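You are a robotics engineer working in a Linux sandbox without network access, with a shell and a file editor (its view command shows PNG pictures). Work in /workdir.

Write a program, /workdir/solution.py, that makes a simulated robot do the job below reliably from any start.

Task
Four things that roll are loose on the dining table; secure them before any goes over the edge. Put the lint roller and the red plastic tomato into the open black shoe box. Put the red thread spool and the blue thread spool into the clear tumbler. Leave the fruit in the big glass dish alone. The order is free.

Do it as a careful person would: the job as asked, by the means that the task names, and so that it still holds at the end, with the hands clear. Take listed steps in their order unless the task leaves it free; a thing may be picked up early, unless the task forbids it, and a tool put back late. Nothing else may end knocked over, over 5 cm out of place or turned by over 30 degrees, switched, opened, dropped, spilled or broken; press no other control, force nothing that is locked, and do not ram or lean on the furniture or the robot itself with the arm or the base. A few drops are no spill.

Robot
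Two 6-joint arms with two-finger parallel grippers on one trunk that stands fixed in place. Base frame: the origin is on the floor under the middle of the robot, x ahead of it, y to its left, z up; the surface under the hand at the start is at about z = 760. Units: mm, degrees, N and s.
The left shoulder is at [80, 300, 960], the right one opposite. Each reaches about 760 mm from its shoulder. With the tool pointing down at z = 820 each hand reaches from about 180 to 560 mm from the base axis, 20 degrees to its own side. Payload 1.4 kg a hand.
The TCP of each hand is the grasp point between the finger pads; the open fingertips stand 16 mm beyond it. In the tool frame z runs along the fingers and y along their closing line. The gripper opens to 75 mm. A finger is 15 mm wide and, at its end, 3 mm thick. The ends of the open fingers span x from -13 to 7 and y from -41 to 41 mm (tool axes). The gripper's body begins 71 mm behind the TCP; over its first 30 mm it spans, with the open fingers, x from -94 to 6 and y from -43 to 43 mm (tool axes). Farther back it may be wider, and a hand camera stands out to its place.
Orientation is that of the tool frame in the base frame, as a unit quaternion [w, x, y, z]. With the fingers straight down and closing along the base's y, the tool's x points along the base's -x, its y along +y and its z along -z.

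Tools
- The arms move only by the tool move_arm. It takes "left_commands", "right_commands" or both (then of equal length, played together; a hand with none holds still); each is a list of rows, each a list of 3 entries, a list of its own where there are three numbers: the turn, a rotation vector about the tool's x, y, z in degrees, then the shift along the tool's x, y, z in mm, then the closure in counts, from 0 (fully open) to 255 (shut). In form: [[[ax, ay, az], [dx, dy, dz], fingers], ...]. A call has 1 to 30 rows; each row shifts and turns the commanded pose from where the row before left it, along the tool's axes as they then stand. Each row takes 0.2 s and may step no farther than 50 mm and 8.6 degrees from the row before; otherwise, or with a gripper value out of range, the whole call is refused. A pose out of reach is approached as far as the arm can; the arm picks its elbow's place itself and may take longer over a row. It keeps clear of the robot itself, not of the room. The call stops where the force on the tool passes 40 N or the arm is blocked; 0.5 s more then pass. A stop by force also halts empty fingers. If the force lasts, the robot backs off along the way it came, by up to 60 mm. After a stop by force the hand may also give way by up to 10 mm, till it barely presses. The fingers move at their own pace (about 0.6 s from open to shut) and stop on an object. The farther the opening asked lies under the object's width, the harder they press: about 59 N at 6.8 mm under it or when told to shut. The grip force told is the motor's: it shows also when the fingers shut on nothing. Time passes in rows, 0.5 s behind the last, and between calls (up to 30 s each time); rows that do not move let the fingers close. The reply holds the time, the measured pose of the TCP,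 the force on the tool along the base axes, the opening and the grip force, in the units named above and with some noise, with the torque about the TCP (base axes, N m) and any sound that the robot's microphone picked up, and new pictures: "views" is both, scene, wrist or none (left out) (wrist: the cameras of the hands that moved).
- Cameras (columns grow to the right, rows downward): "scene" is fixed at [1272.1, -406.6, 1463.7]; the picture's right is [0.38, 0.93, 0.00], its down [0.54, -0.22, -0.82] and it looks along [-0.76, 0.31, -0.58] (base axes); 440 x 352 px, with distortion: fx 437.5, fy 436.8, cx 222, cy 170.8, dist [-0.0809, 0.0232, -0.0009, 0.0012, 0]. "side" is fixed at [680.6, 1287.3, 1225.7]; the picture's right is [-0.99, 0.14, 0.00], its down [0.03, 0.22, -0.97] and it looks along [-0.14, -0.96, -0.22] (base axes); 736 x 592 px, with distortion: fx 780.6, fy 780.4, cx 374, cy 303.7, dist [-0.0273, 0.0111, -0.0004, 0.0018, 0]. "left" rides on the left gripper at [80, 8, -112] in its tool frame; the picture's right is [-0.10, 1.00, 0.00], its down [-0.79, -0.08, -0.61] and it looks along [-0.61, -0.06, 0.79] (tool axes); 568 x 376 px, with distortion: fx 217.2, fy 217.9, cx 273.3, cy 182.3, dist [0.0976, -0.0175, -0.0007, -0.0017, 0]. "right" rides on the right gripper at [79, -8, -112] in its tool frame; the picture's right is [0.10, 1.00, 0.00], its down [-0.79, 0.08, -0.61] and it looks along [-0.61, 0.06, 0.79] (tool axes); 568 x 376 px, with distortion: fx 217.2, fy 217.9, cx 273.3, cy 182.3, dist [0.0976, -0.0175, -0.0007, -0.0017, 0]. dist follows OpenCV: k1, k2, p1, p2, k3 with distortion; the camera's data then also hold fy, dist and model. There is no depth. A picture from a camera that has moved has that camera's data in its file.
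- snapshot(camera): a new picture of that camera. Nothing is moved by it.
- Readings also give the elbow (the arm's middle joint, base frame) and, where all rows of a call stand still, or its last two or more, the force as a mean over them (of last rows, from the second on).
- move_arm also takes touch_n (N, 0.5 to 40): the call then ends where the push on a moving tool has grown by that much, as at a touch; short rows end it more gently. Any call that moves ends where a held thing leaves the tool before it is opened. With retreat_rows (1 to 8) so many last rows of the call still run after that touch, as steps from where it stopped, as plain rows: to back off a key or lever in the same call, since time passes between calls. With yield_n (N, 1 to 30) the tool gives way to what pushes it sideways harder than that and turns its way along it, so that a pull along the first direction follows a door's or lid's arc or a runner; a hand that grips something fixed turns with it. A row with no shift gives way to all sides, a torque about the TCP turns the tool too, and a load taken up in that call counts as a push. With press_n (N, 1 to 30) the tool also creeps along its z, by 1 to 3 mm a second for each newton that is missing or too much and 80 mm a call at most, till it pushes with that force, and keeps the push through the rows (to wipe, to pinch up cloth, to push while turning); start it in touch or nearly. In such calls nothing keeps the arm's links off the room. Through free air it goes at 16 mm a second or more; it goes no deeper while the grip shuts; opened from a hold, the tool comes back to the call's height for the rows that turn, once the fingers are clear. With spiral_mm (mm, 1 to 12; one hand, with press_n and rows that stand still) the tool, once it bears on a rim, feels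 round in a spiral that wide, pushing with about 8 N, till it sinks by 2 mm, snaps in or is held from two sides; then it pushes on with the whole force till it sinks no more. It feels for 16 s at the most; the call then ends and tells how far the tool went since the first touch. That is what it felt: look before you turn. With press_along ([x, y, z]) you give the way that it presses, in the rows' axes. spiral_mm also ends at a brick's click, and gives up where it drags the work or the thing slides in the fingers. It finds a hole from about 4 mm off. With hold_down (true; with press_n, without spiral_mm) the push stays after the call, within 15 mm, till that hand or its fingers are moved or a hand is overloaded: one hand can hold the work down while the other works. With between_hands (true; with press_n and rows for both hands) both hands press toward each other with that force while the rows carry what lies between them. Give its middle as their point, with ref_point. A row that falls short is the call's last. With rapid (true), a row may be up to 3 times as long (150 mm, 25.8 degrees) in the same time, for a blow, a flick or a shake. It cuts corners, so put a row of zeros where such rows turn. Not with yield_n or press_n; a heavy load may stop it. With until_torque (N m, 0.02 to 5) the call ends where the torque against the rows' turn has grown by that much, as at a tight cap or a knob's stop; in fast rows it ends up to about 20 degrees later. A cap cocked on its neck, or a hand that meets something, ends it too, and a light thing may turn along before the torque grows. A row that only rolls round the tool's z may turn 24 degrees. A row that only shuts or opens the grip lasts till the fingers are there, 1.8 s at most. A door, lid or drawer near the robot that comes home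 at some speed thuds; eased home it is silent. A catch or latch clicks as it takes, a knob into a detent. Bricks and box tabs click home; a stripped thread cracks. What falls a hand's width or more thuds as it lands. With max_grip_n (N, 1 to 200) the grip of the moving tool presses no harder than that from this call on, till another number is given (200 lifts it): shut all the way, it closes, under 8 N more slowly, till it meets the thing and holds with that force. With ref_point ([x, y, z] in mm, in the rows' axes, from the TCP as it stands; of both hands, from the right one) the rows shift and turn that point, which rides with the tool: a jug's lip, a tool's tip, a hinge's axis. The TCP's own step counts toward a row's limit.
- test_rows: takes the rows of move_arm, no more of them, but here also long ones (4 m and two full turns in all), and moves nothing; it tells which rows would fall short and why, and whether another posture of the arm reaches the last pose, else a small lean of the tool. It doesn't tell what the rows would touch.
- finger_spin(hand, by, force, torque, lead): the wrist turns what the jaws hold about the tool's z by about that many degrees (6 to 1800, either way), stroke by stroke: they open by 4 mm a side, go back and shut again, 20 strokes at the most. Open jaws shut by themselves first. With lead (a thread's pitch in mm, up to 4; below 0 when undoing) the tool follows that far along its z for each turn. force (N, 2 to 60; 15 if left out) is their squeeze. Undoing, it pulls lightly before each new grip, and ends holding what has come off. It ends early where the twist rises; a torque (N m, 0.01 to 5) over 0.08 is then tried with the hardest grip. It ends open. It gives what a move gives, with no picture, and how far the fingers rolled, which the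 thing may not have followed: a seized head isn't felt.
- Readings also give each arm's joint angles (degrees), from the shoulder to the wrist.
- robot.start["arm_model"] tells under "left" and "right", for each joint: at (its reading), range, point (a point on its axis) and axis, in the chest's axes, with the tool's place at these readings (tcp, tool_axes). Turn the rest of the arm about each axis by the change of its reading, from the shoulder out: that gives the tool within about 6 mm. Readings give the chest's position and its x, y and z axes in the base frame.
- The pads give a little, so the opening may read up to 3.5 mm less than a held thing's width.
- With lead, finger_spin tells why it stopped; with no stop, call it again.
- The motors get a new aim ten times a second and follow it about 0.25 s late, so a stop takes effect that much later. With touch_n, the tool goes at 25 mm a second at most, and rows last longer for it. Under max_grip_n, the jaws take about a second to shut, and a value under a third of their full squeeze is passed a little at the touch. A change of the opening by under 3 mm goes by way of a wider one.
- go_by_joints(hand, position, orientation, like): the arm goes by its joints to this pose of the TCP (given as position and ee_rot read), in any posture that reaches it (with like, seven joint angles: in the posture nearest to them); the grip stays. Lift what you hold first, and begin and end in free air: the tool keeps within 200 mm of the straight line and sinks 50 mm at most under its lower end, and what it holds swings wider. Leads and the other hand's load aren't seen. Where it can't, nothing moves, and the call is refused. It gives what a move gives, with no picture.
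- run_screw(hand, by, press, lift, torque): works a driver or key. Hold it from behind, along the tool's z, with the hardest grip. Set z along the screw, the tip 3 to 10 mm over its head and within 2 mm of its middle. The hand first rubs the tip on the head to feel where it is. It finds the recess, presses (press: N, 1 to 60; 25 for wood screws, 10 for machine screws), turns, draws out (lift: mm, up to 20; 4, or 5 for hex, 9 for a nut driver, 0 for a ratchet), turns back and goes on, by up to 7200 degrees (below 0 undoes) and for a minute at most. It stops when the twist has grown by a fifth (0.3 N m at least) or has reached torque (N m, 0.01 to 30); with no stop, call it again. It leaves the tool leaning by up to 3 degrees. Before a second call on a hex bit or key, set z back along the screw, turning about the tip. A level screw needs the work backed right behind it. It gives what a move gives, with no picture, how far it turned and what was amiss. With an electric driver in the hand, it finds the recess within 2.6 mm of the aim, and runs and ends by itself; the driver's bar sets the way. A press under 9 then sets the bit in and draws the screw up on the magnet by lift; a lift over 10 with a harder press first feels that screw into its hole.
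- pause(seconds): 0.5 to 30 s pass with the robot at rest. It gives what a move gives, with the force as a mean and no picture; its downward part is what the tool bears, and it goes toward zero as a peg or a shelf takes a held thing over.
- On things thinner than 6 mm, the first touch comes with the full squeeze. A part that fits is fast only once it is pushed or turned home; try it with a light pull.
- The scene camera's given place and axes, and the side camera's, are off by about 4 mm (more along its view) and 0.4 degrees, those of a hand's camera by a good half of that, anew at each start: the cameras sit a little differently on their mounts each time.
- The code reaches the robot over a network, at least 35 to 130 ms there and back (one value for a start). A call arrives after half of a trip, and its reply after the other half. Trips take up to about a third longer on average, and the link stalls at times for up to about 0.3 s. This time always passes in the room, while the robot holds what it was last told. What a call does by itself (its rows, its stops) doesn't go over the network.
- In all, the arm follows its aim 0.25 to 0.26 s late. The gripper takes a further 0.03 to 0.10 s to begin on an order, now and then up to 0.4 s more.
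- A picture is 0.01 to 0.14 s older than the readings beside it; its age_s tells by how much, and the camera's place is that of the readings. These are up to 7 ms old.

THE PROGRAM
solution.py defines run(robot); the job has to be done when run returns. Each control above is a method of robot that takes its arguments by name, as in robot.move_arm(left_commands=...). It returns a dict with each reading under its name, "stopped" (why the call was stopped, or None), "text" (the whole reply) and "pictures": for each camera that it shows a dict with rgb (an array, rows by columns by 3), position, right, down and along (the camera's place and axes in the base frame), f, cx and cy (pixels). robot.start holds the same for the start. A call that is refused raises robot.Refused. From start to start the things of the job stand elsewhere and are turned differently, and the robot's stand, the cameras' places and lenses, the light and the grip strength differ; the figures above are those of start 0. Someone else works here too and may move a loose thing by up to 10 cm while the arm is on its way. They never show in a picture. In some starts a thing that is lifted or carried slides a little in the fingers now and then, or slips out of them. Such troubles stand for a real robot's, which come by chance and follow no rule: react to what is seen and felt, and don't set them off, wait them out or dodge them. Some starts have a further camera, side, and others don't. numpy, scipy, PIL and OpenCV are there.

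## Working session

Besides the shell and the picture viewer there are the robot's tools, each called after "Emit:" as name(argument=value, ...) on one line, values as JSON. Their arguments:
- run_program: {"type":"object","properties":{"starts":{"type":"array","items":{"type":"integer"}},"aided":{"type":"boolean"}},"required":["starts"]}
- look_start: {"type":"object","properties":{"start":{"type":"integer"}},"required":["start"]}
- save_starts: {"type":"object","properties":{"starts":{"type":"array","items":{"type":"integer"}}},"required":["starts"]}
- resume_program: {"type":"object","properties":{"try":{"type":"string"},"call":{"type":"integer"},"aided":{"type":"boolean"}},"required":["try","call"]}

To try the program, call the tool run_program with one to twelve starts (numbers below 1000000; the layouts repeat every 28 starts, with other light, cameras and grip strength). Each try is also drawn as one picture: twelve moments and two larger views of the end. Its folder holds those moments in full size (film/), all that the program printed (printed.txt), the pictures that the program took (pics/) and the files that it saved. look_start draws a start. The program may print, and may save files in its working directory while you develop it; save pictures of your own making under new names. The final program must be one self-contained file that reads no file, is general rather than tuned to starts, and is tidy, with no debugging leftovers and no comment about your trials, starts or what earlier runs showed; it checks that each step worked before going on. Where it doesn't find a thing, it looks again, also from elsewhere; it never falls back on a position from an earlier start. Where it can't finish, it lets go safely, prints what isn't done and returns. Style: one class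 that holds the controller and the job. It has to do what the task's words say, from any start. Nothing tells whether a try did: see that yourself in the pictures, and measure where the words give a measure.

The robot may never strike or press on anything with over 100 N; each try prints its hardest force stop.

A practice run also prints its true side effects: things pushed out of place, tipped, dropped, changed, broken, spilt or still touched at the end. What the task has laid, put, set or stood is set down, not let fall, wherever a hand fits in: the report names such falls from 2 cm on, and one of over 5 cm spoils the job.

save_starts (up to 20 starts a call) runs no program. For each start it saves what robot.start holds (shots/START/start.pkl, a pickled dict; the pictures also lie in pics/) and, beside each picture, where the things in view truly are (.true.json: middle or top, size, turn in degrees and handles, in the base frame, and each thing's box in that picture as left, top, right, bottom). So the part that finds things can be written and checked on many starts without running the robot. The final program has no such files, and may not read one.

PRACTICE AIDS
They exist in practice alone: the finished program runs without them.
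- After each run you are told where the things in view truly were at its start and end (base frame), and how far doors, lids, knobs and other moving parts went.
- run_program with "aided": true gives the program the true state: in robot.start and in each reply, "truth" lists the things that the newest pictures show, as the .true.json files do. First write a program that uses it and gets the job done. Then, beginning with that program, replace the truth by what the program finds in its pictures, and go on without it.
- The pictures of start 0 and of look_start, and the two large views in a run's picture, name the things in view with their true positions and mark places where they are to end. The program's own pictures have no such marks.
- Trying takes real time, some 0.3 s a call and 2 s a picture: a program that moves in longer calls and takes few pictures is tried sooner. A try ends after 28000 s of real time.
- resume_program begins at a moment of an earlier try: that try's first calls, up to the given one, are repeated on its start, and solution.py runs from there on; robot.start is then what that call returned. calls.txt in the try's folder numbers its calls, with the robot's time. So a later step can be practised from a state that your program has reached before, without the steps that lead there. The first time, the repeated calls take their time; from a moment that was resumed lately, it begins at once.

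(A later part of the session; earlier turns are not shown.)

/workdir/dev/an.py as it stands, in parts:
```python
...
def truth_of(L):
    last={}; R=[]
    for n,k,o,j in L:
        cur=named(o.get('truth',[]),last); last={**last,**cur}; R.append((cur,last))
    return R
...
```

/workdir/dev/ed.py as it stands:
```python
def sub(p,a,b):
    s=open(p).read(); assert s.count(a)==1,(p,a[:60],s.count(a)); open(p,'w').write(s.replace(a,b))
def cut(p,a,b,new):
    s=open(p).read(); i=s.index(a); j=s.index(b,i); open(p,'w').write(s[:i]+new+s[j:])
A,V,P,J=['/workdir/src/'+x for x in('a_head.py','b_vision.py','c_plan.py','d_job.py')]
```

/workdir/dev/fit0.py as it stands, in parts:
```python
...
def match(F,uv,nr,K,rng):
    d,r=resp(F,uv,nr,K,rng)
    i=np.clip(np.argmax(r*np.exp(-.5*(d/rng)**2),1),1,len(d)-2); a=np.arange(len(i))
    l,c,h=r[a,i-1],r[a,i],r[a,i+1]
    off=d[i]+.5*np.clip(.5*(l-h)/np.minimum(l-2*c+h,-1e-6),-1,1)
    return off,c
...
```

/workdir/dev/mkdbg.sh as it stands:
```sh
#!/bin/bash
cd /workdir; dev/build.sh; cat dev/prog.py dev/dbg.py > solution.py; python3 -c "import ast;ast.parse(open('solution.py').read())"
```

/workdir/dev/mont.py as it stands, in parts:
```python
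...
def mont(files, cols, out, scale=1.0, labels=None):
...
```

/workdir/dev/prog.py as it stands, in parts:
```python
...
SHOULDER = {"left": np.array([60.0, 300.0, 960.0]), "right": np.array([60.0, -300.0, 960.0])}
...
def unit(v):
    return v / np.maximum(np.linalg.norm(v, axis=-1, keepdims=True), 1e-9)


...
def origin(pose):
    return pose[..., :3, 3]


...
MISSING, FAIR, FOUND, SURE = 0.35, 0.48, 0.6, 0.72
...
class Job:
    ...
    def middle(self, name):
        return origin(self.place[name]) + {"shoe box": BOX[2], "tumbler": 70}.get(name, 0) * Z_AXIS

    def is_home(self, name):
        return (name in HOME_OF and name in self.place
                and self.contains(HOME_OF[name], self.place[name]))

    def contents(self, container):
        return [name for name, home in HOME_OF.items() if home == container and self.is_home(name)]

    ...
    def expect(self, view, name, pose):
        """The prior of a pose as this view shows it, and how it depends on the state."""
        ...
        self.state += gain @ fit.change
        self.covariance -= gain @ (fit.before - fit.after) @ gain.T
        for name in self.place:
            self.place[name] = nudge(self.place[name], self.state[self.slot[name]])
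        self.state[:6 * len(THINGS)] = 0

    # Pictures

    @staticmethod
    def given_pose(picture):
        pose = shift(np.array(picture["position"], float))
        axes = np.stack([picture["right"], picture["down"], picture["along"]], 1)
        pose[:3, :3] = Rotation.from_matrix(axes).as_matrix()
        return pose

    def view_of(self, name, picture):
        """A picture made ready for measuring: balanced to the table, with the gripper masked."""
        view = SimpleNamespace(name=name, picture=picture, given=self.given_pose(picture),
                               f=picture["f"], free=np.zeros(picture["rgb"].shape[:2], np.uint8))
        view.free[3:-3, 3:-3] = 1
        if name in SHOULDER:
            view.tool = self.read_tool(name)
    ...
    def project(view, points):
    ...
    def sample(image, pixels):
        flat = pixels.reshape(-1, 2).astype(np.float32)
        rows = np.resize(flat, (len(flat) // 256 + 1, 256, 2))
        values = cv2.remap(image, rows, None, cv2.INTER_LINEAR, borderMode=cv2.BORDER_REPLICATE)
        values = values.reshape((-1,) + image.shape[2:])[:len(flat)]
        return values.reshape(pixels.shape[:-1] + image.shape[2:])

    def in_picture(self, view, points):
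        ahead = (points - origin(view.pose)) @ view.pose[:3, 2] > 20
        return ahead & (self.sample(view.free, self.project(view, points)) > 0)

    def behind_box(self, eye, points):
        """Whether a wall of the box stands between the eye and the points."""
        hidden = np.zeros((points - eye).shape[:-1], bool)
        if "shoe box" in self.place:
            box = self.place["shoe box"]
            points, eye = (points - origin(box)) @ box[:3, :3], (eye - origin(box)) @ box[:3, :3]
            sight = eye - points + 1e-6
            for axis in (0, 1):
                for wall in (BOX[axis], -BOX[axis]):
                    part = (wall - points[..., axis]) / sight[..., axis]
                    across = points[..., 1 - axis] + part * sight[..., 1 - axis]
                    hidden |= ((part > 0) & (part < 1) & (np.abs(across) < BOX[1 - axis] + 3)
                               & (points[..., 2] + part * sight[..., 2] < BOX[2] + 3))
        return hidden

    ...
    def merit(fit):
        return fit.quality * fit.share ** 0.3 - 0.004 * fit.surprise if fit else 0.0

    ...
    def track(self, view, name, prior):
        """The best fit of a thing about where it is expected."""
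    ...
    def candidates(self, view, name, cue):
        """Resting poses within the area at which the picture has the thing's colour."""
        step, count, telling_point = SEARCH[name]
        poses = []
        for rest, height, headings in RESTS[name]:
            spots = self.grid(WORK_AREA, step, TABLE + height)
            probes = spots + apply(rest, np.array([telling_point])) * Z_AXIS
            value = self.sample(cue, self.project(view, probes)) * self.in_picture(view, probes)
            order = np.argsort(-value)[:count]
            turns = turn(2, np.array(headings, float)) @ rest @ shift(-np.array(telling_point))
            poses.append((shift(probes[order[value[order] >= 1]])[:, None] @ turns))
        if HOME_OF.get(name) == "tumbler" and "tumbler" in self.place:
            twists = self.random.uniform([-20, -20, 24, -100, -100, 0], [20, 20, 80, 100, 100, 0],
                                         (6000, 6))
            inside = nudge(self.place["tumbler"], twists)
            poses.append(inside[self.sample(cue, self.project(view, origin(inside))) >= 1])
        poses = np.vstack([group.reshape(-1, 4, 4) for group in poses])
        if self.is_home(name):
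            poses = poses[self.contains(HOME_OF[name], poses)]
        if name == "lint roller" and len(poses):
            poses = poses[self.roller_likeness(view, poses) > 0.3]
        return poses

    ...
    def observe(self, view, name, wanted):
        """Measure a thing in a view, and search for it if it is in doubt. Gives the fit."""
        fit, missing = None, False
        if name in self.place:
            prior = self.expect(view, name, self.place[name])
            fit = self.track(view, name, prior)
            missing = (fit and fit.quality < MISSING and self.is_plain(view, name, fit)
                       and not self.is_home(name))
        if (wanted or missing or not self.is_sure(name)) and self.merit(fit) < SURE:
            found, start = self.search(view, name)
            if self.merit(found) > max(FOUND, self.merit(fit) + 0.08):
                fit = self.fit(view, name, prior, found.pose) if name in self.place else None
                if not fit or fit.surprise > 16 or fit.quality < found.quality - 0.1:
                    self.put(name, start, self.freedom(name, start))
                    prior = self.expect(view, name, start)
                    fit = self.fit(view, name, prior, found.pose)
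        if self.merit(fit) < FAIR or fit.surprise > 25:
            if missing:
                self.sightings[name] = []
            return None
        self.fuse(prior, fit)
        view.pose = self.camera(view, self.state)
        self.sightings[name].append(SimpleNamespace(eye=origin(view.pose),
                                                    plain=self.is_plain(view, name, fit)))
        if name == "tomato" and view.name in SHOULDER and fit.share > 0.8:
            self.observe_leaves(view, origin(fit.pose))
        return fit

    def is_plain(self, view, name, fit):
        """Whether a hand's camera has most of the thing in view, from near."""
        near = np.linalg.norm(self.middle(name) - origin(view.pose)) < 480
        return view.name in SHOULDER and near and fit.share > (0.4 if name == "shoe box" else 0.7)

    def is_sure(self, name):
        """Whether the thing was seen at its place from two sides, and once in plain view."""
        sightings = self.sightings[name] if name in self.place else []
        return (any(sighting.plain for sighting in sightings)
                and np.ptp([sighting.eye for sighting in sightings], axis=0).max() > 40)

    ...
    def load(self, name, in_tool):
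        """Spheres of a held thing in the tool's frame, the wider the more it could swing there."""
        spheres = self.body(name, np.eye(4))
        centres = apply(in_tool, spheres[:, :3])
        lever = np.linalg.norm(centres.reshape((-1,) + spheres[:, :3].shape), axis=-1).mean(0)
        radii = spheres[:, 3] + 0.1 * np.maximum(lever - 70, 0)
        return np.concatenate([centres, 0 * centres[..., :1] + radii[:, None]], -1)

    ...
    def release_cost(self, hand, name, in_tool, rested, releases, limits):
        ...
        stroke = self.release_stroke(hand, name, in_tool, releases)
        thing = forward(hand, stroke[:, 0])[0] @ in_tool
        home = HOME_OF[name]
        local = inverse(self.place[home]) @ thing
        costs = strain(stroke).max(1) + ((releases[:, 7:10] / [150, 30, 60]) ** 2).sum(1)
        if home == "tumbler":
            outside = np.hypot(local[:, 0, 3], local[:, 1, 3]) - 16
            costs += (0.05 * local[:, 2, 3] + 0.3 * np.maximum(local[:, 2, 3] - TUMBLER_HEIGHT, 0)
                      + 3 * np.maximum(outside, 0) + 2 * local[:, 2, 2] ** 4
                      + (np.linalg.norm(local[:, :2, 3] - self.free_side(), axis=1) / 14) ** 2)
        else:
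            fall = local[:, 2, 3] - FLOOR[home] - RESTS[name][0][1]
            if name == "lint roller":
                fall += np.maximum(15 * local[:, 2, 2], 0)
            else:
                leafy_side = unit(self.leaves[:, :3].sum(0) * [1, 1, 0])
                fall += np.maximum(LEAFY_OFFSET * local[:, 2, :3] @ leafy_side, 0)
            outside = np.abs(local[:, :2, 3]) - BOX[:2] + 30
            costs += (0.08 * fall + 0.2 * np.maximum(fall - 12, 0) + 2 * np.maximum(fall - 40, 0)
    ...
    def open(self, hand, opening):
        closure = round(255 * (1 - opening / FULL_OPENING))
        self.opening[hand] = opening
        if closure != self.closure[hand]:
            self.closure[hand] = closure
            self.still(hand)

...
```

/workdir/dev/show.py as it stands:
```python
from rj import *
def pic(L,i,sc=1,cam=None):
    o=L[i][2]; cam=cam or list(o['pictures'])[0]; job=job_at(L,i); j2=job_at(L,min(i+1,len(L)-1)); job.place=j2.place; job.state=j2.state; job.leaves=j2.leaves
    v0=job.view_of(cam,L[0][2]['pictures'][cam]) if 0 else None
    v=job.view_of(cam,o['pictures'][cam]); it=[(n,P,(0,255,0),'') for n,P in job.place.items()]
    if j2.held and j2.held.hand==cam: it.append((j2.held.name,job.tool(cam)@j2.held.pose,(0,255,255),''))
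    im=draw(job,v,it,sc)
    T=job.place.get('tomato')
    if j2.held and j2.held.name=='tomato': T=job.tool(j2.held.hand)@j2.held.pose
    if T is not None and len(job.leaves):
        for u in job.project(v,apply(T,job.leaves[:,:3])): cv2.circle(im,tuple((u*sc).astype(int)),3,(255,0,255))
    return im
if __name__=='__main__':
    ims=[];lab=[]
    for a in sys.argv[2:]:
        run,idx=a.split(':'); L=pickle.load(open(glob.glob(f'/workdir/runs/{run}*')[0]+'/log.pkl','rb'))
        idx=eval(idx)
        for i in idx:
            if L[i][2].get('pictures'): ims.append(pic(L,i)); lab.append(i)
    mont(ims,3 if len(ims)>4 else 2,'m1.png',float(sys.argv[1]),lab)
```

```bash
cd /workdir/dev; cat dbg.py; ls ../runs | tail -20; OMP_NUM_THREADS=1 python3 an.py 010_start14 010_start15
```

```text
# ---------------- practice wrapper ----------------
import pickle, time, traceback, functools
np.set_printoptions(suppress=True,linewidth=200,precision=1)
LOG=[]; EV=[]
def ev(*a): EV.append(f'[{len(LOG)-1}] '+' '.join(str(x) for x in a))
class Tap:
    def __init__(s,r): s.r=r; s.start=r.start; s.Refused=r.Refused; LOG.append(('start',{},r.start,None))
    def __getattr__(s,n):
        def f(**k):
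            o=getattr(s.r,n)(**k); j=s.job
            LOG.append((n,k,o,dict(place=dict(j.place),state=j.state.copy(),cov=j.covariance.astype(np.float32),held=None if not j.held else dict(vars(j.held)),leaves=j.leaves,command=dict(j.command),opening=dict(j.opening))))
            if o.get('stopped') or 'out of reach' in o['text']: ev('STOP',o.get('stopped'),'reach' if 'out of reach' in o['text'] else '')
            return o
        return f
def spy(name,show):
    g=getattr(Job,name)
    def f(s,*a,**k):
        t=time.process_time()
        try: r=g(s,*a,**k)
        except Hitch as e: ev(name,'HITCH',e); raise
        m=show(s,r,*a,**k)
        if m is not None: ev(name,m,f'{time.process_time()-t:.1f}s')
        return r
    setattr(Job,name,f)
spy('observe',lambda s,r,v,n,d: f'{v.name} {n} w{int(d)} '+(f'q{r.quality:.2f} sh{r.share:.2f} su{r.surprise:.0f} ch{r.change[:3]} at{origin(s.place[n])}' if r else 'none') if r or d else None)
spy('observe_held',lambda s,r,v: f'{origin(s.held.pose)} {s.held.pose[:3,2]*100}')
spy('observe_fingers',lambda s,r,v: f'{v.name} {s.state[s.slot[v.name]]}')
spy('plan',lambda s,r,h,n: f'{h} {n} {r.cost:.1f}'+(f' {r.grasp.round()} {r.release.round()}' if hasattr(r,'grasp') else ''))
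spy('revise_grasp',lambda s,r,p: f'{p.grasp.round()}')
spy('revise_release',lambda s,r,a: f'{a} {s.held.release.round()} gap {s.arm_gap(s.held.hand,between(r,[4,8]),hand_spheres(GRIPS[s.held.name].after),s.obstacles(s.held.hand),False).min():.0f}')
spy('settle',lambda s,r,h,g,t: f'{difference(s.tool(h),forward(h,g)[0])}')
spy('follow',lambda s,r,h,w,*a: f'{h} {origin(s.tool(h))} miss {difference(s.tool(h),forward(h,w[-1])[0])[:3]} F{s.reading[h+"_contact_force"]} w{s.reading[h+"_gripper_width"]}')
spy('route',lambda s,r,h,g: f'{h} {len(r)}')
spy('viewpoint',lambda s,r,h,t,*a: f'{h} {t} {r[0].round()} c{r[1]:.1f}')
spy('pick',lambda s,r,p: f'{p.name} err {s.joint_error(p.hand,s.state)}')
_lg=Job.let_go
def let_go(s):
    h=s.held; P=s.tool(h.hand)@h.pose
    m=f'release {h.name[:4]} {h.hand[0]} at {origin(P)} tilt {np.degrees(np.arcsin(P[2,2])):.0f}'; ev(m); print(m); _lg(s)
Job.let_go=let_go
spy('choose',lambda s,r,n: f'{r.name} {r.hand} {r.cost:.0f} {r.slide}')
spy('aim',lambda s,r,h,st: f'{origin(s.tool(h))}' if len(st)==2 else None)
spy('wall_grip',lambda s,r,o: f'{o} {r[0]} {origin(r[1])} {r[1][:3,2]*100}')
spy('slide_box',lambda s,r,o: print('slid',o) or 'ok')
spy('deliver',lambda s,r: 'ok')
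def run(robot):
    t=Tap(robot); j=Job(t); t.job=j
    try: j.run()
    except Exception: print(traceback.format_exc()[-1500:])
    finally:
        print('calls',len(LOG),'pics',sum(len(l[2].get('pictures',{})) for l in LOG),'t',j.reading.get('time_s'))
        open('events.txt','w').write('\n'.join(EV)+'\n'); pickle.dump(LOG,open('log.pkl','wb'))
006_start1
007_start10
007_start17
007_start2
007_start3
007_start4
007_start7
008_start6
008_start8
009_start10
009_start17
009_start3
010_start11
010_start14
010_start15
010_start16
010_start18
010_start19
010_start31
010_start9
== 010_start14
[29] pick red spool err [-0.4  0.4 -0.5  1.5 -0.4 -0.9] 2.1s
[39] release red  r at [ 671.2 -180.3  851. ] tilt 54
[40]  red spool moved [39..40] [  0.  -7. -63.] to [ 673. -186.  786.] yaw 94.0
[62] pick blue spool err [-0.3  0.4 -0.2  1.3  0.1 -0.9] 1.8s
[70] release blue r at [ 669.9 -175.9  852.2] tilt 49
[71]  red spool moved [70..71] [ 1. -3.  0.] to [ 674. -189.  786.] yaw 83.0
[71]  blue spool moved [70..71] [  8.   2. -55.] to [ 681. -173.  797.] yaw 107.0
[91] pick lint roller err [ 0.6 -0.5  1.2  0.2 -1.5 -4.5] 4.1s
[92]  !! tumbler est [ 424.6 -326.5  759.9] true [ 675. -178.  806.]
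[92]  !! red spool est [ 426.8 -329.1  784.6] true [ 674. -189.  786.]
[92]  !! blue spool est [ 373.2 -323.1  815.2] true [ 681. -173.  797.]
[101] release lint l at [734.8 125.3 793.2] tilt 11
[102]  lint roller moved [101..102] [ 1. -4. -3.] to [740. 121. 789.] yaw -50.0
[112] pick HITCH the blue spool has moved
[130] pick tomato err [ 0.7 -0.5  1.   0.  -1.4 -4.7] 2.1s
[137] release toma l at [661.6 127.7 805.3] tilt 80
[138]  tomato moved [137..138] [ 10.  -5. -16.] to [675. 147. 800.] yaw 179.0
== 010_start15
[1]  !! lint roller est [427.8 114.5 784.8] true [459.  19. 785.]
[24] pick red spool err [-0.2  0.2 -0.2  1.  -0.5  0.9] 2.0s
[31] release red  r at [ 468.1 -284.1  832.8] tilt 81
[32]  red spool moved [31..32] [  6.   5. -46.] to [ 474. -276.  786.] yaw 96.0
[48]  blue spool moved [47..48] [ 1. -2.  1.] to [ 461. -416.  782.] yaw 105.0
[51] pick blue spool err [-0.2  0.2 -0.1  0.7 -0.4  0.6] 2.0s
[58] release blue r at [ 478.9 -283.8  841.1] tilt 63
[59]  red spool moved [58..59] [1. 8. 0.] to [ 475. -269.  786.] yaw 97.0
[59]  blue spool moved [58..59] [  4. -13. -34.] to [ 482. -292.  808.] yaw 64.0
[75]  tomato moved [74..75] [-2. -1.  1.] to [415. 211. 797.] yaw 41.0
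[78] pick tomato err [-0.2 -0.8  0.8 -1.2  1.4 -2. ] 2.0s
[90] release toma l at [665.4  13.9 801.4] tilt 82
[91]  tomato moved [90..91] [  6.   1. -14.] to [675.  28. 800.] yaw 138.0
[101] pick HITCH the lint roller has moved
[113]  tomato moved [112..113] [-48.  30.   0.] to [627.  60. 801.] yaw 139.0
[113]  shoe box moved [112..113] [-48.  30.   0.] to [681.  31. 818.] yaw 172.0
[134] pick lint roller err [-0.6 -0.8  1.2 -1.8  0.9 -2.3] 1.9s
[147] release lint l at [734.5   7.9 814.2] tilt 20
[148]  tomato moved [147..148] [-4. -4.  0.] to [623.  56. 800.] yaw 149.0
[148]  shoe box moved [147..148] [-1. -6.  0.] to [680.  25. 818.] yaw 172.0
[148]  lint roller moved [147..148] [ -4. -11. -22.] to [734.  -2. 789.] yaw -157.0
[157]  tomato moved [156..157] [0. 3. 0.] to [623.  59. 800.] yaw 149.0
[157]  lint roller moved [156..157] [-3.  6.  0.] to [731.   4. 789.] yaw -157.0
[159]  tomato moved [158..159] [ 50. -24.   0.] to [673.  35. 800.] yaw 150.0
[159]  shoe box moved [158..159] [ 51. -24.   0.] to [731.   3. 818.] yaw 172.0
[159]  lint roller moved [158..159] [ 51. -23.   0.] to [782. -18. 789.] yaw -157.0
```

```bash
cd /workdir/dev; grep -E "^\[(8[0-9]|9[0-9]|10[0-9]|11[0-9]|12[0-9]|13[0-9]|14[0-9])\] observe.* (tumbler|spool|red spool|blue spool) " ../runs/010_start14/events.txt | cut -c1-150; OMP_NUM_THREADS=1 python3 show.py 1.0 "010_start14:[91,92,93,94]"; grep -E "^\[(8[5-9]|9[0-9])\]" ../runs/010_start14/events.txt | cut -c1-140 | head -50
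```

```text
[82] observe left blue spool w0 q0.54 sh0.87 su1 ch[ 0.2 -2.9 -1.2] at[ 675.4 -180.8  798.4] 0.0s
[91] observe left tumbler w0 q0.93 sh0.55 su1 ch[ 0.3 -1.5  0.5] at[ 424.2 -325.3  760. ] 0.2s
[91] observe left blue spool w0 q0.75 sh1.00 su9 ch[-58.4  -0.7  18. ] at[ 373.2 -323.1  815.2] 0.0s
[93] observe scene tumbler w0 q0.90 sh1.00 su0 ch[8.5 3.4 2.1] at[ 672.3 -177.9  760.1] 0.4s
[93] observe scene red spool w0 q0.51 sh1.00 su0 ch[ 4.9 -3.8  5.8] at[ 670.9 -188.7  787.5] 0.0s
[94] observe left red spool w0 q0.61 sh0.48 su2 ch[  3.1  -7.4 -17. ] at[ 671.7 -198.3  773.3] 0.0s
[106] observe scene tumbler w1 q0.90 sh1.00 su0 ch[0.1 1.2 1.7] at[ 672.5 -177.9  760.1] 0.0s
[108] observe left tumbler w1 q0.87 sh1.00 su1 ch[ 0.2 -1.7  6.6] at[ 671.8 -177.8  760.5] 0.0s
[108] observe left red spool w0 q0.57 sh1.00 su2 ch[-2.6  4.4  2.6] at[ 669.5 -198.6  770.1] 0.0s
[112] observe right red spool w0 q0.83 sh0.76 su9 ch[ 0.2 10.3 10.9] at[ 670.3 -191.5  777.2] 0.0s
[112] observe right blue spool w1 q0.72 sh0.74 su0 ch[ 0.9  1.6 -4.6] at[ 660.1 -184.   787.8] 0.3s
[113] observe scene tumbler w0 q0.90 sh1.00 su0 ch[0.  0.1 1.4] at[ 672.5 -176.   760.6] 0.0s
[113] observe scene blue spool w1 q0.83 sh1.00 su3 ch[ 3.8 -1.9 -0.6] at[ 679.3 -175.5  799.9] 0.3s
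[115] observe right tumbler w0 q0.92 sh1.00 su3 ch[-2.3 -4.4  0.1] at[ 671.7 -178.5  760.1] 0.0s
[115] observe right red spool w0 q0.55 sh0.76 su2 ch[0.8 3.9 1.4] at[ 669.8 -189.6  780.3] 0.0s
[115] observe right blue spool w1 q0.87 sh0.97 su2 ch[-0.6 -1.  -1.4] at[ 678.8 -176.7  798. ] 0.0s
[132] observe scene tumbler w0 q0.89 sh1.00 su0 ch[0.7 2.3 2. ] at[ 672.1 -178.6  759.9] 0.0s
[132] observe scene red spool w0 q0.64 sh0.45 su1 ch[ 0.7 -2.3  2.5] at[ 670.  -189.9  781.1] 0.1s
[132] observe scene blue spool w0 q0.82 sh1.00 su0 ch[0.3 1.6 1.4] at[ 679.1 -176.9  798.1] 0.1s
[85] observe left lint roller w1 q0.65 sh0.88 su4 ch[0.2 2.9 0.6] at[427.5  15.6 785.9] 1.3s
[86] aim [443.1  -2.3 782.9] 0.0s
[87] aim [443.1  -0.9 783.8] 0.0s
[87] settle [-0.3 -0.2 -1.9  0.   0.3 -0. ] 0.0s
[90] follow left [422.5  20.9 819.5] miss [ 0.3 -0.1  0.5] F[3.0, -3.1, -5.5] w49.1 0.0s
[91] observe_held [ 17.8   0.2 -16.5] [-66.8  -0.1  74.4] 0.1s
[91] observe left shoe box w0 q0.67 sh0.39 su1 ch[2.6 1.9 1.2] at[715.8 116.2 758.3] 0.1s
[91] observe left tumbler w0 q0.93 sh0.55 su1 ch[ 0.3 -1.5  0.5] at[ 424.2 -325.3  760. ] 0.2s
[91] observe left blue spool w0 q0.75 sh1.00 su9 ch[-58.4  -0.7  18. ] at[ 373.2 -323.1  815.2] 0.0s
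[91] pick lint roller err [ 0.6 -0.5  1.2  0.2 -1.5 -4.5] 4.1s
[91] revise_release True [-45.  57.  27.  -4. -23.  -2.  68.  16.   3.   7.] gap 16 1.4s
[91] route left 22 0.3s
[92] follow left [727.6  94.5 952.5] miss [0.3 2.2 6. ] F[6.1, -2.6, 1.1] w49.1 0.0s
[93] observe scene shoe box w1 q0.66 sh0.86 su0 ch[-0.7 -0.   0.7] at[715.7 116.6 758.4] 0.6s
[93] observe scene tumbler w0 q0.90 sh1.00 su0 ch[8.5 3.4 2.1] at[ 672.3 -177.9  760.1] 0.4s
[93] observe scene tomato w0 q0.91 sh1.00 su1 ch[ -7.   -3.4 -20.3] at[444.5 427.5 790.3] 0.0s
[93] observe scene red spool w0 q0.51 sh1.00 su0 ch[ 4.9 -3.8  5.8] at[ 670.9 -188.7  787.5] 0.0s
[94] observe_held [ 14.1   0.6 -19.5] [-70.1  -0.1  71.3] 0.1s
[94] observe left shoe box w1 none 0.6s
[94] observe left red spool w0 q0.61 sh0.48 su2 ch[  3.1  -7.4 -17. ] at[ 671.7 -198.3  773.3] 0.0s
[94] revise_release False [-45.  58.  27.  -3. -21.  -2.  68.  17.   3.   6.] gap 16 0.4s
[95] follow left [725.1  90.7 950.9] miss [-0.9 -1.8  4.6] F[5.9, -1.8, 1.4] w49.1 0.0s
[96] follow left [742.7  88.6 838.9] miss [0.4 0.6 4.1] F[-17.2, 4.8, 1.3] w48.9 0.0s
[97] aim [744.2  87.9 838.2] 0.0s
[97] settle [ 1.9 -0.1  3.4 -0.  -0.4 -0.1] 0.0s
[98] observe_held [ 14.1   0.6 -19.5] [-70.1  -0.1  71.3] 0.0s
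[98] observe left shoe box w0 q0.83 sh0.23 su3 ch[ 1.7 -1.1  5.8] at[715.1 115.9 758.4] 0.1s
[98] revise_release False [-45.  58.  27.  -3. -20.  -2.  69.  16.   3.   6.] gap 16 0.4s
[99] follow left [749.9 108.1 799.3] miss [0.2 0.6 3.8] F[-8.3, 1.4, 1.3] w48.9 0.0s
```

View /workdir/dev/m1.png

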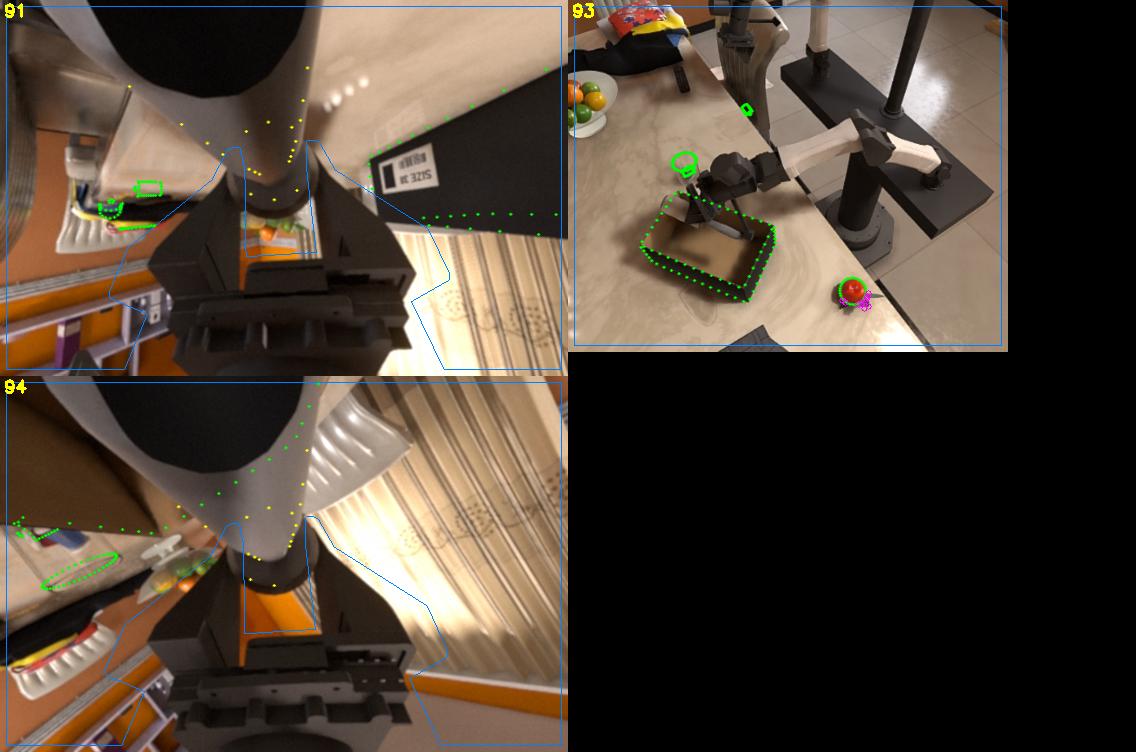

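```bash
cd /workdir/dev; cat > sp.py <<'E'
from an import *
for d in sorted(glob.glob('/workdir/runs/*')):
    if not any(d.split('/')[-1].startswith(a) for a in sys.argv[1:]): continue
    try: L=pickle.load(open(d+'/log.pkl','rb')); R=truth_of(L); E=open(d+'/events.txt').read().split('\n')
    except Exception as e: continue
    if 'tumbler' not in R[-1][1]: continue
    s=d.split('/')[-1]+' '
    for e in E:
        m=re.match(r'\[(\d+)\] release (red|blue) +(\w) at \[(.*)\] tilt (.*)',e)
        if m:
            i=int(m[1]); n=m[2]+' spool'; at=np.array(m[4].split(),float); k=min(i+5,len(R)-1)
            T=np.array(R[k][1]['tumbler']['centre']); c=np.array(R[k][1][n]['centre']); pre=np.array(R[i][1][n]['centre'])
            s+=f'| {m[2][0]} rel {(at-T)[:2].round()} z{at[2]:.0f} err{(at-pre).round()} t{m[5]} -> {(c-T)[:2]} z{c[2]:.0f} '
    print(s)
E
OMP_NUM_THREADS=1 python3 sp.py 00[4-9] 004 005 006 007 009 010
```

```text
006_start0 | r rel [-9. -1.] z849 err[-3.  2.  2.] t80 -> [-4.  6.] z793 | b rel [ 1. -2.] z850 err[-2. -0.  2.] t73 -> [14. -7.] z834 
006_start1 | r rel [3. 2.] z851 err[ 9. 14. -3.] t85 -> [10. -6.] z786 | b rel [0. 5.] z854 err[ 3.  1. -2.] t3 -> [-3. 12.] z796 
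007_start10 | r rel [-3.  2.] z854 err[-2.  3.  1.] t46 -> [ 8. -2.] z786 | b rel [-3.  4.] z836 err[ 7.  3. -4.] t57 -> [0. 8.] z796 
007_start17 | r rel [-11.   7.] z840 err[-2.  4.  5.] t71 -> [ 0. -2.] z786 | b rel [2. 7.] z835 err[-2.  1.  0.] t51 -> [-3.  1.] z796 
007_start2 | r rel [-13.  -1.] z833 err[-2.  1. -1.] t65 -> [ 0. -3.] z786 | b rel [-7.  4.] z849 err[-5. -0. -1.] t47 -> [-2.  3.] z795 
007_start3 | r rel [-13.  -4.] z849 err[-7. -2.  1.] t63 -> [4. 3.] z793 | b rel [-11.  -9.] z852 err[-7. -7.  2.] t49 -> [-10.  -3.] z823 
007_start4 | r rel [-6.  5.] z851 err[ 2.  3. -1.] t51 -> [ 2. 10.] z786 | b rel [-3.  1.] z850 err[ 0.  3. -3.] t48 -> [-10.  -8.] z795 
007_start7 | r rel [-20.  -8.] z836 err[-17.  -9.   0.] t61 -> [-7. 13.] z793 | b rel [-14. -14.] z845 err[-16. -10.   1.] t49 -> [  3. -10.] z793 
009_start10 | r rel [-4.  3.] z852 err[-4.  5.  2.] t46 -> [ 0. -5.] z786 | b rel [ 0. 10.] z837 err[ 0.  8. -3.] t80 -> [ 0. 13.] z809 
009_start17 | r rel [-5.  4.] z831 err[0. 3. 0.] t78 -> [-14.   1.] z793 | b rel [4. 4.] z851 err[ 1.  4. -0.] t54 -> [15.  8.] z793 
009_start3 | r rel [-12.  -6.] z851 err[-4. -4. -0.] t66 -> [12.  1.] z793 | b rel [-12.  -2.] z853 err[-9. -4.  0.] t48 -> [-11.   1.] z828 
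010_start11 | r rel [-6. -4.] z850 err[ 2. -4. -2.] t59 -> [ 9. -2.] z793 | b rel [-2.  2.] z851 err[ 1.  0. -0.] t57 -> [-12.  12.] z793 
010_start14 | r rel [-4. -2.] z851 err[-2. -1.  2.] t54 -> [-2. -8.] z786 | b rel [-5.  2.] z852 err[-3. -1.  0.] t49 -> [6. 5.] z797 
010_start15 | r rel [-9. -3.] z833 err[ 0. -3.  1.] t81 -> [-3.  4.] z786 | b rel [ 2. -3.] z841 err[ 1. -5. -1.] t63 -> [  5. -11.] z808 
010_start16 | r rel [4. 7.] z853 err[4. 7. 1.] t55 -> [ 8. -1.] z786 | b rel [-1.  6.] z850 err[4. 7. 0.] t61 -> [-1. 18.] z793 
010_start18 | r rel [-15.  -6.] z835 err[-5. -6.  0.] t72 -> [-17.   0.] z793 | b rel [ 2. -6.] z840 err[-2. -6. -2.] t65 -> [11. -1.] z793 
010_start19 | r rel [4. 6.] z852 err[8. 3. 2.] t55 -> [8. 4.] z793 | b rel [3. 4.] z851 err[7. 6. 2.] t51 -> [-14.  -4.] z834 
010_start31 | r rel [-10.  -2.] z850 err[-5. -1.  1.] t62 -> [7. 2.] z793 | b rel [-8. -2.] z850 err[-5. -2.  2.] t42 -> [-13.   0.] z793 
010_start9 | r rel [1. 2.] z851 err[3. 4. 0.] t60 -> [ 3. 13.] z793 | b rel [ 6. -0.] z849 err[ 6. -1. -1.] t52 -> [  6. -14.] z793 
```

```bash
cd /workdir/dev; grep -E "observe.* lint roller " ../runs/010_start15/events.txt | cut -c1-150 | head -20; OMP_NUM_THREADS=1 python3 - <<'E'
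from show import *
L=pickle.load(open('/workdir/runs/010_start15/log.pkl','rb'))
idx=[i for i,l in enumerate(L) if l[2].get('pictures')]
print(idx)
ims=[pic(L,0,1,c) for c in('scene','left')]+[pic(L,i) for i in idx[1:5]]
mont(ims,3,'m1.png',0.8,['s','l']+idx[1:5])
E
```

```text
[0] observe left lint roller w0 q0.70 sh0.83 su0 ch[-2.6  2.6 -1.7] at[429.7 114.9 784.8] 0.7s
[1] observe scene lint roller w0 q0.63 sh0.63 su1 ch[-0.5  2.   5.7] at[427.1 115.5 785. ] 1.8s
[4] observe scene lint roller w0 q0.66 sh0.64 su0 ch[1.7 2.1 4.1] at[428.4 115.3 785.4] 0.1s
[7] observe right lint roller w0 q0.80 sh0.58 su1 ch[-1.2  1.2 -1.6] at[426.8 114.2 785.3] 0.0s
[15] observe right lint roller w0 q0.68 sh1.00 su1 ch[-1.6 -1.5 -2. ] at[425.3 114.  785.4] 0.1s
[17] observe right lint roller w0 q0.70 sh0.98 su0 ch[-0.2  0.4 -0.3] at[424.9 114.3 785.6] 0.0s
[20] observe right lint roller w0 q0.74 sh0.74 su0 ch[0.2 0.4 0.9] at[424.9 114.5 785.9] 0.0s
[24] observe right lint roller w0 q0.67 sh0.96 su0 ch[1.4 0.  0.9] at[425.2 114.6 785.9] 0.0s
[26] observe scene lint roller w0 q0.58 sh0.66 su0 ch[2.7 1.5 4.1] at[425.1 114.7 786. ] 0.0s
[27] observe right lint roller w0 q0.84 sh0.45 su0 ch[ 0.   0.8 -1.1] at[424.6 114.6 785.9] 0.0s
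[35] observe right lint roller w0 q0.82 sh0.36 su0 ch[-0.  -0.6 -0. ] at[424.  114.5 786. ] 0.0s
[36] observe scene lint roller w0 q0.59 sh0.66 su0 ch[5.2 2.3 5.7] at[423.9 114.6 786. ] 0.0s
[53] observe scene lint roller w0 q0.57 sh0.66 su0 ch[3.2 1.6 4.6] at[423.5 113.9 786. ] 0.1s
[80] observe scene lint roller w0 q0.50 sh0.89 su0 ch[7.4 3.4 7.2] at[423.2 115.  786.2] 0.0s
[95] observe scene lint roller w0 q0.53 sh0.89 su0 ch[4.1 2.  4.1] at[424.5 113.3 785.9] 0.0s
[97] observe left lint roller w0 q0.91 sh0.38 su1 ch[ 3.4 -0.1  1. ] at[425.  112.8 785.9] 0.0s
[101] observe right lint roller w1 q0.86 sh1.00 su0 ch[ 3.3 -0.6  1.4] at[459.3  18.  785.3] 0.6s
[102] observe scene lint roller w1 q0.69 sh0.61 su3 ch[6.6 1.1 4.5] at[459.4  17.7 785.2] 1.7s
[104] observe right lint roller w1 q0.85 sh0.83 su1 ch[ 0.1 -1.6  0.2] at[459.3  17.2 785.1] 0.0s
[108] observe scene lint roller w0 q0.80 sh0.41 su1 ch[7.  2.5 6. ] at[459.5  16.7 785.1] 0.0s
[0, 1, 3, 4, 7, 9, 11, 15, 17, 20, 24, 26, 27, 30, 35, 36, 38, 41, 43, 47, 51, 53, 54, 57, 62, 65, 72, 74, 78, 80, 81, 84, 94, 95, 97, 101, 102, 104, 108, 109, 117, 119, 122, 124, 128, 134, 136, 137, 141, 151, 154, 155, 163, 165]
```

View /workdir/dev/m1.png

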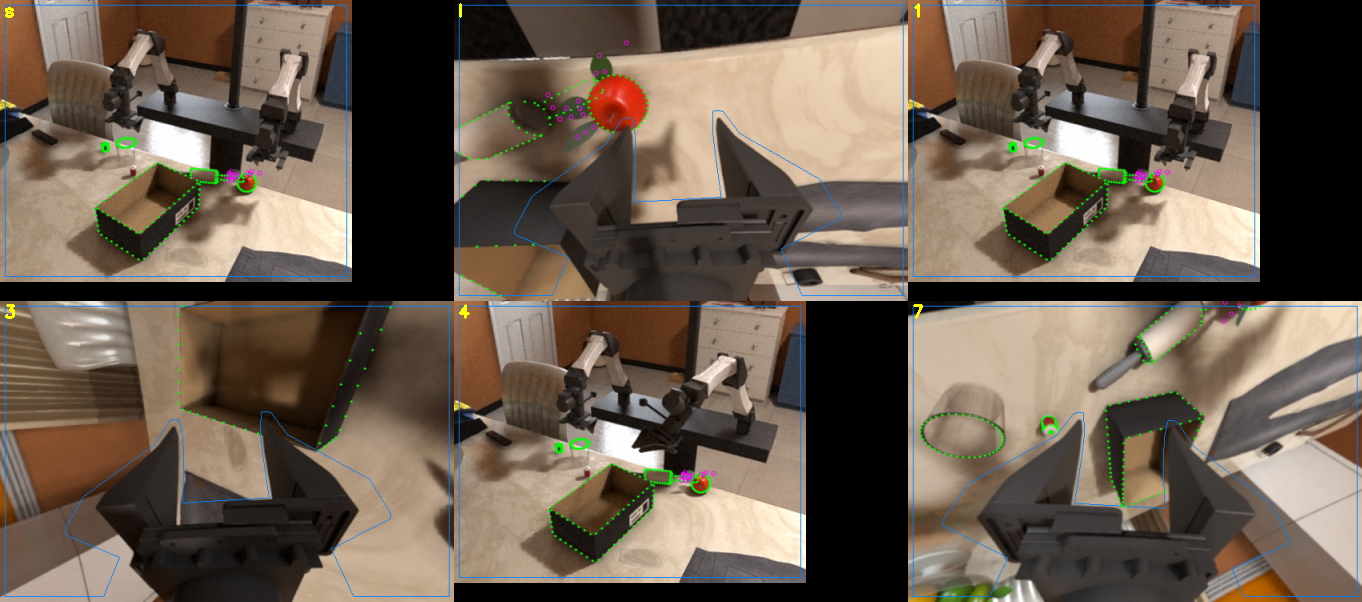

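```bash
cd /workdir/dev; cp -r ../src /tmp/src_v8; python3 - <<'E'
from ed import *
sub(V,'''        fit, missing = None, False
        if name in self.place:
            prior = self.expect(view, name, self.place[name])
            fit = self.track(view, name, prior)
            missing = (fit and fit.quality < MISSING and self.is_plain(view, name, fit)
                       and not self.is_home(name))
        if (wanted or missing or not self.is_sure(name)) and self.merit(fit) < SURE:
''','''        fit = None
        if name in self.place and (name != "tumbler" or self.is_steep(view, self.middle(name))):
            prior = self.expect(view, name, self.place[name])
            fit = self.track(view, name, prior)
        plain = fit and self.is_plain(view, name, fit) and not self.is_home(name)
        missing, reversible = plain and fit.quality < MISSING, plain and name == "lint roller"
        if (wanted or missing or reversible or not self.is_sure(name)) and self.merit(fit) < SURE:
''')
sub(V,'''                fit = self.fit(view, name, prior, found.pose) if name in self.place else None
''','''                fit = fit and self.fit(view, name, prior, found.pose)
''')
sub(V,'''    def behind_box(self, eye, points):''','''    @staticmethod
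    def is_steep(view, points):
        """Whether the camera looks down on the points enough to tell their distance."""
        return unit(origin(view.pose) - points)[..., 2] > 0.27

    def behind_box(self, eye, points):''')
sub(V,'''            value = self.sample(cue, self.project(view, probes)) * self.in_picture(view, probes)
''','''            value = self.sample(cue, self.project(view, probes))
            value *= self.in_picture(view, probes) & self.is_steep(view, probes)
''')
sub(V,'''        near = np.linalg.norm(self.middle(name) - origin(view.pose)) < 480
        return view.name in SHOULDER and near and fit.share > (0.4 if name == "shoe box" else 0.7)
''','''        middle, least = self.middle(name), 0.4 if name == "shoe box" else 0.7
        return (view.name in SHOULDER and fit.share > least and self.is_steep(view, middle)
                and np.linalg.norm(middle - origin(view.pose)) < 480)
''')
sub(P,'''                      + 3 * np.maximum(outside, 0) + 2 * local[:, 2, 2] ** 4
''','''                      + 3 * np.maximum(outside, 0)
                      + (2 if self.contents(home) else 7) * np.minimum(local[:, 2, 2] ** 6, 0.6)
''')
E
./mkdbg.sh; cat v4.py | head -40
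```

```text
from rj import *
ims=[];lab=[];rows=[]
for s in eval(sys.argv[1]):
    d,T=load(s); tp=truth_poses(T); job=Job(Fake(d)); r=[]
    for cam in('scene','left','right'):
        v=job.view_of(cam,d['pictures'][cam]); job.observe(v,'shoe box',True)
        n='lint roller'; P,N,K,S,F=job.outline(v,n,tp[n][None]); sh=S.sum()/F.sum()
        f,st=job.search(v,n); ok=f is not None and np.linalg.norm(origin(f.pose)-origin(tp[n]))<45 and f.pose[:3,2]@tp[n][:3,2]>.9
        job.put(n,tp[n],[8,8,1,1,1,3]); g=job.track(v,n,job.expect(v,n,tp[n])); del job.place[n]
        r.append(f'{cam[0]} sh{sh:.1f} '+('+' if ok else '-')+f'{job.merit(f):.2f} tr{job.merit(g):.2f}')
        if (not ok and job.merit(f)>.45) or (cam=='scene' and sh>.8 and not ok): ims.append(draw(job,v,[(n,x.pose,c,'') for x,c in((f,(0,0,255)),(g,(0,255,0))) if x])[:300]); lab.append(s)
    if 1: rows.append(r); continue
    print(s,' | '.join(r))
if ims: mont(ims[:9],3,'m1.png',.85,lab[:9])
for c in range(3):
    print([r[c][2:].replace('sh','').replace('0.','.').replace(' tr','/') for r in rows])
```

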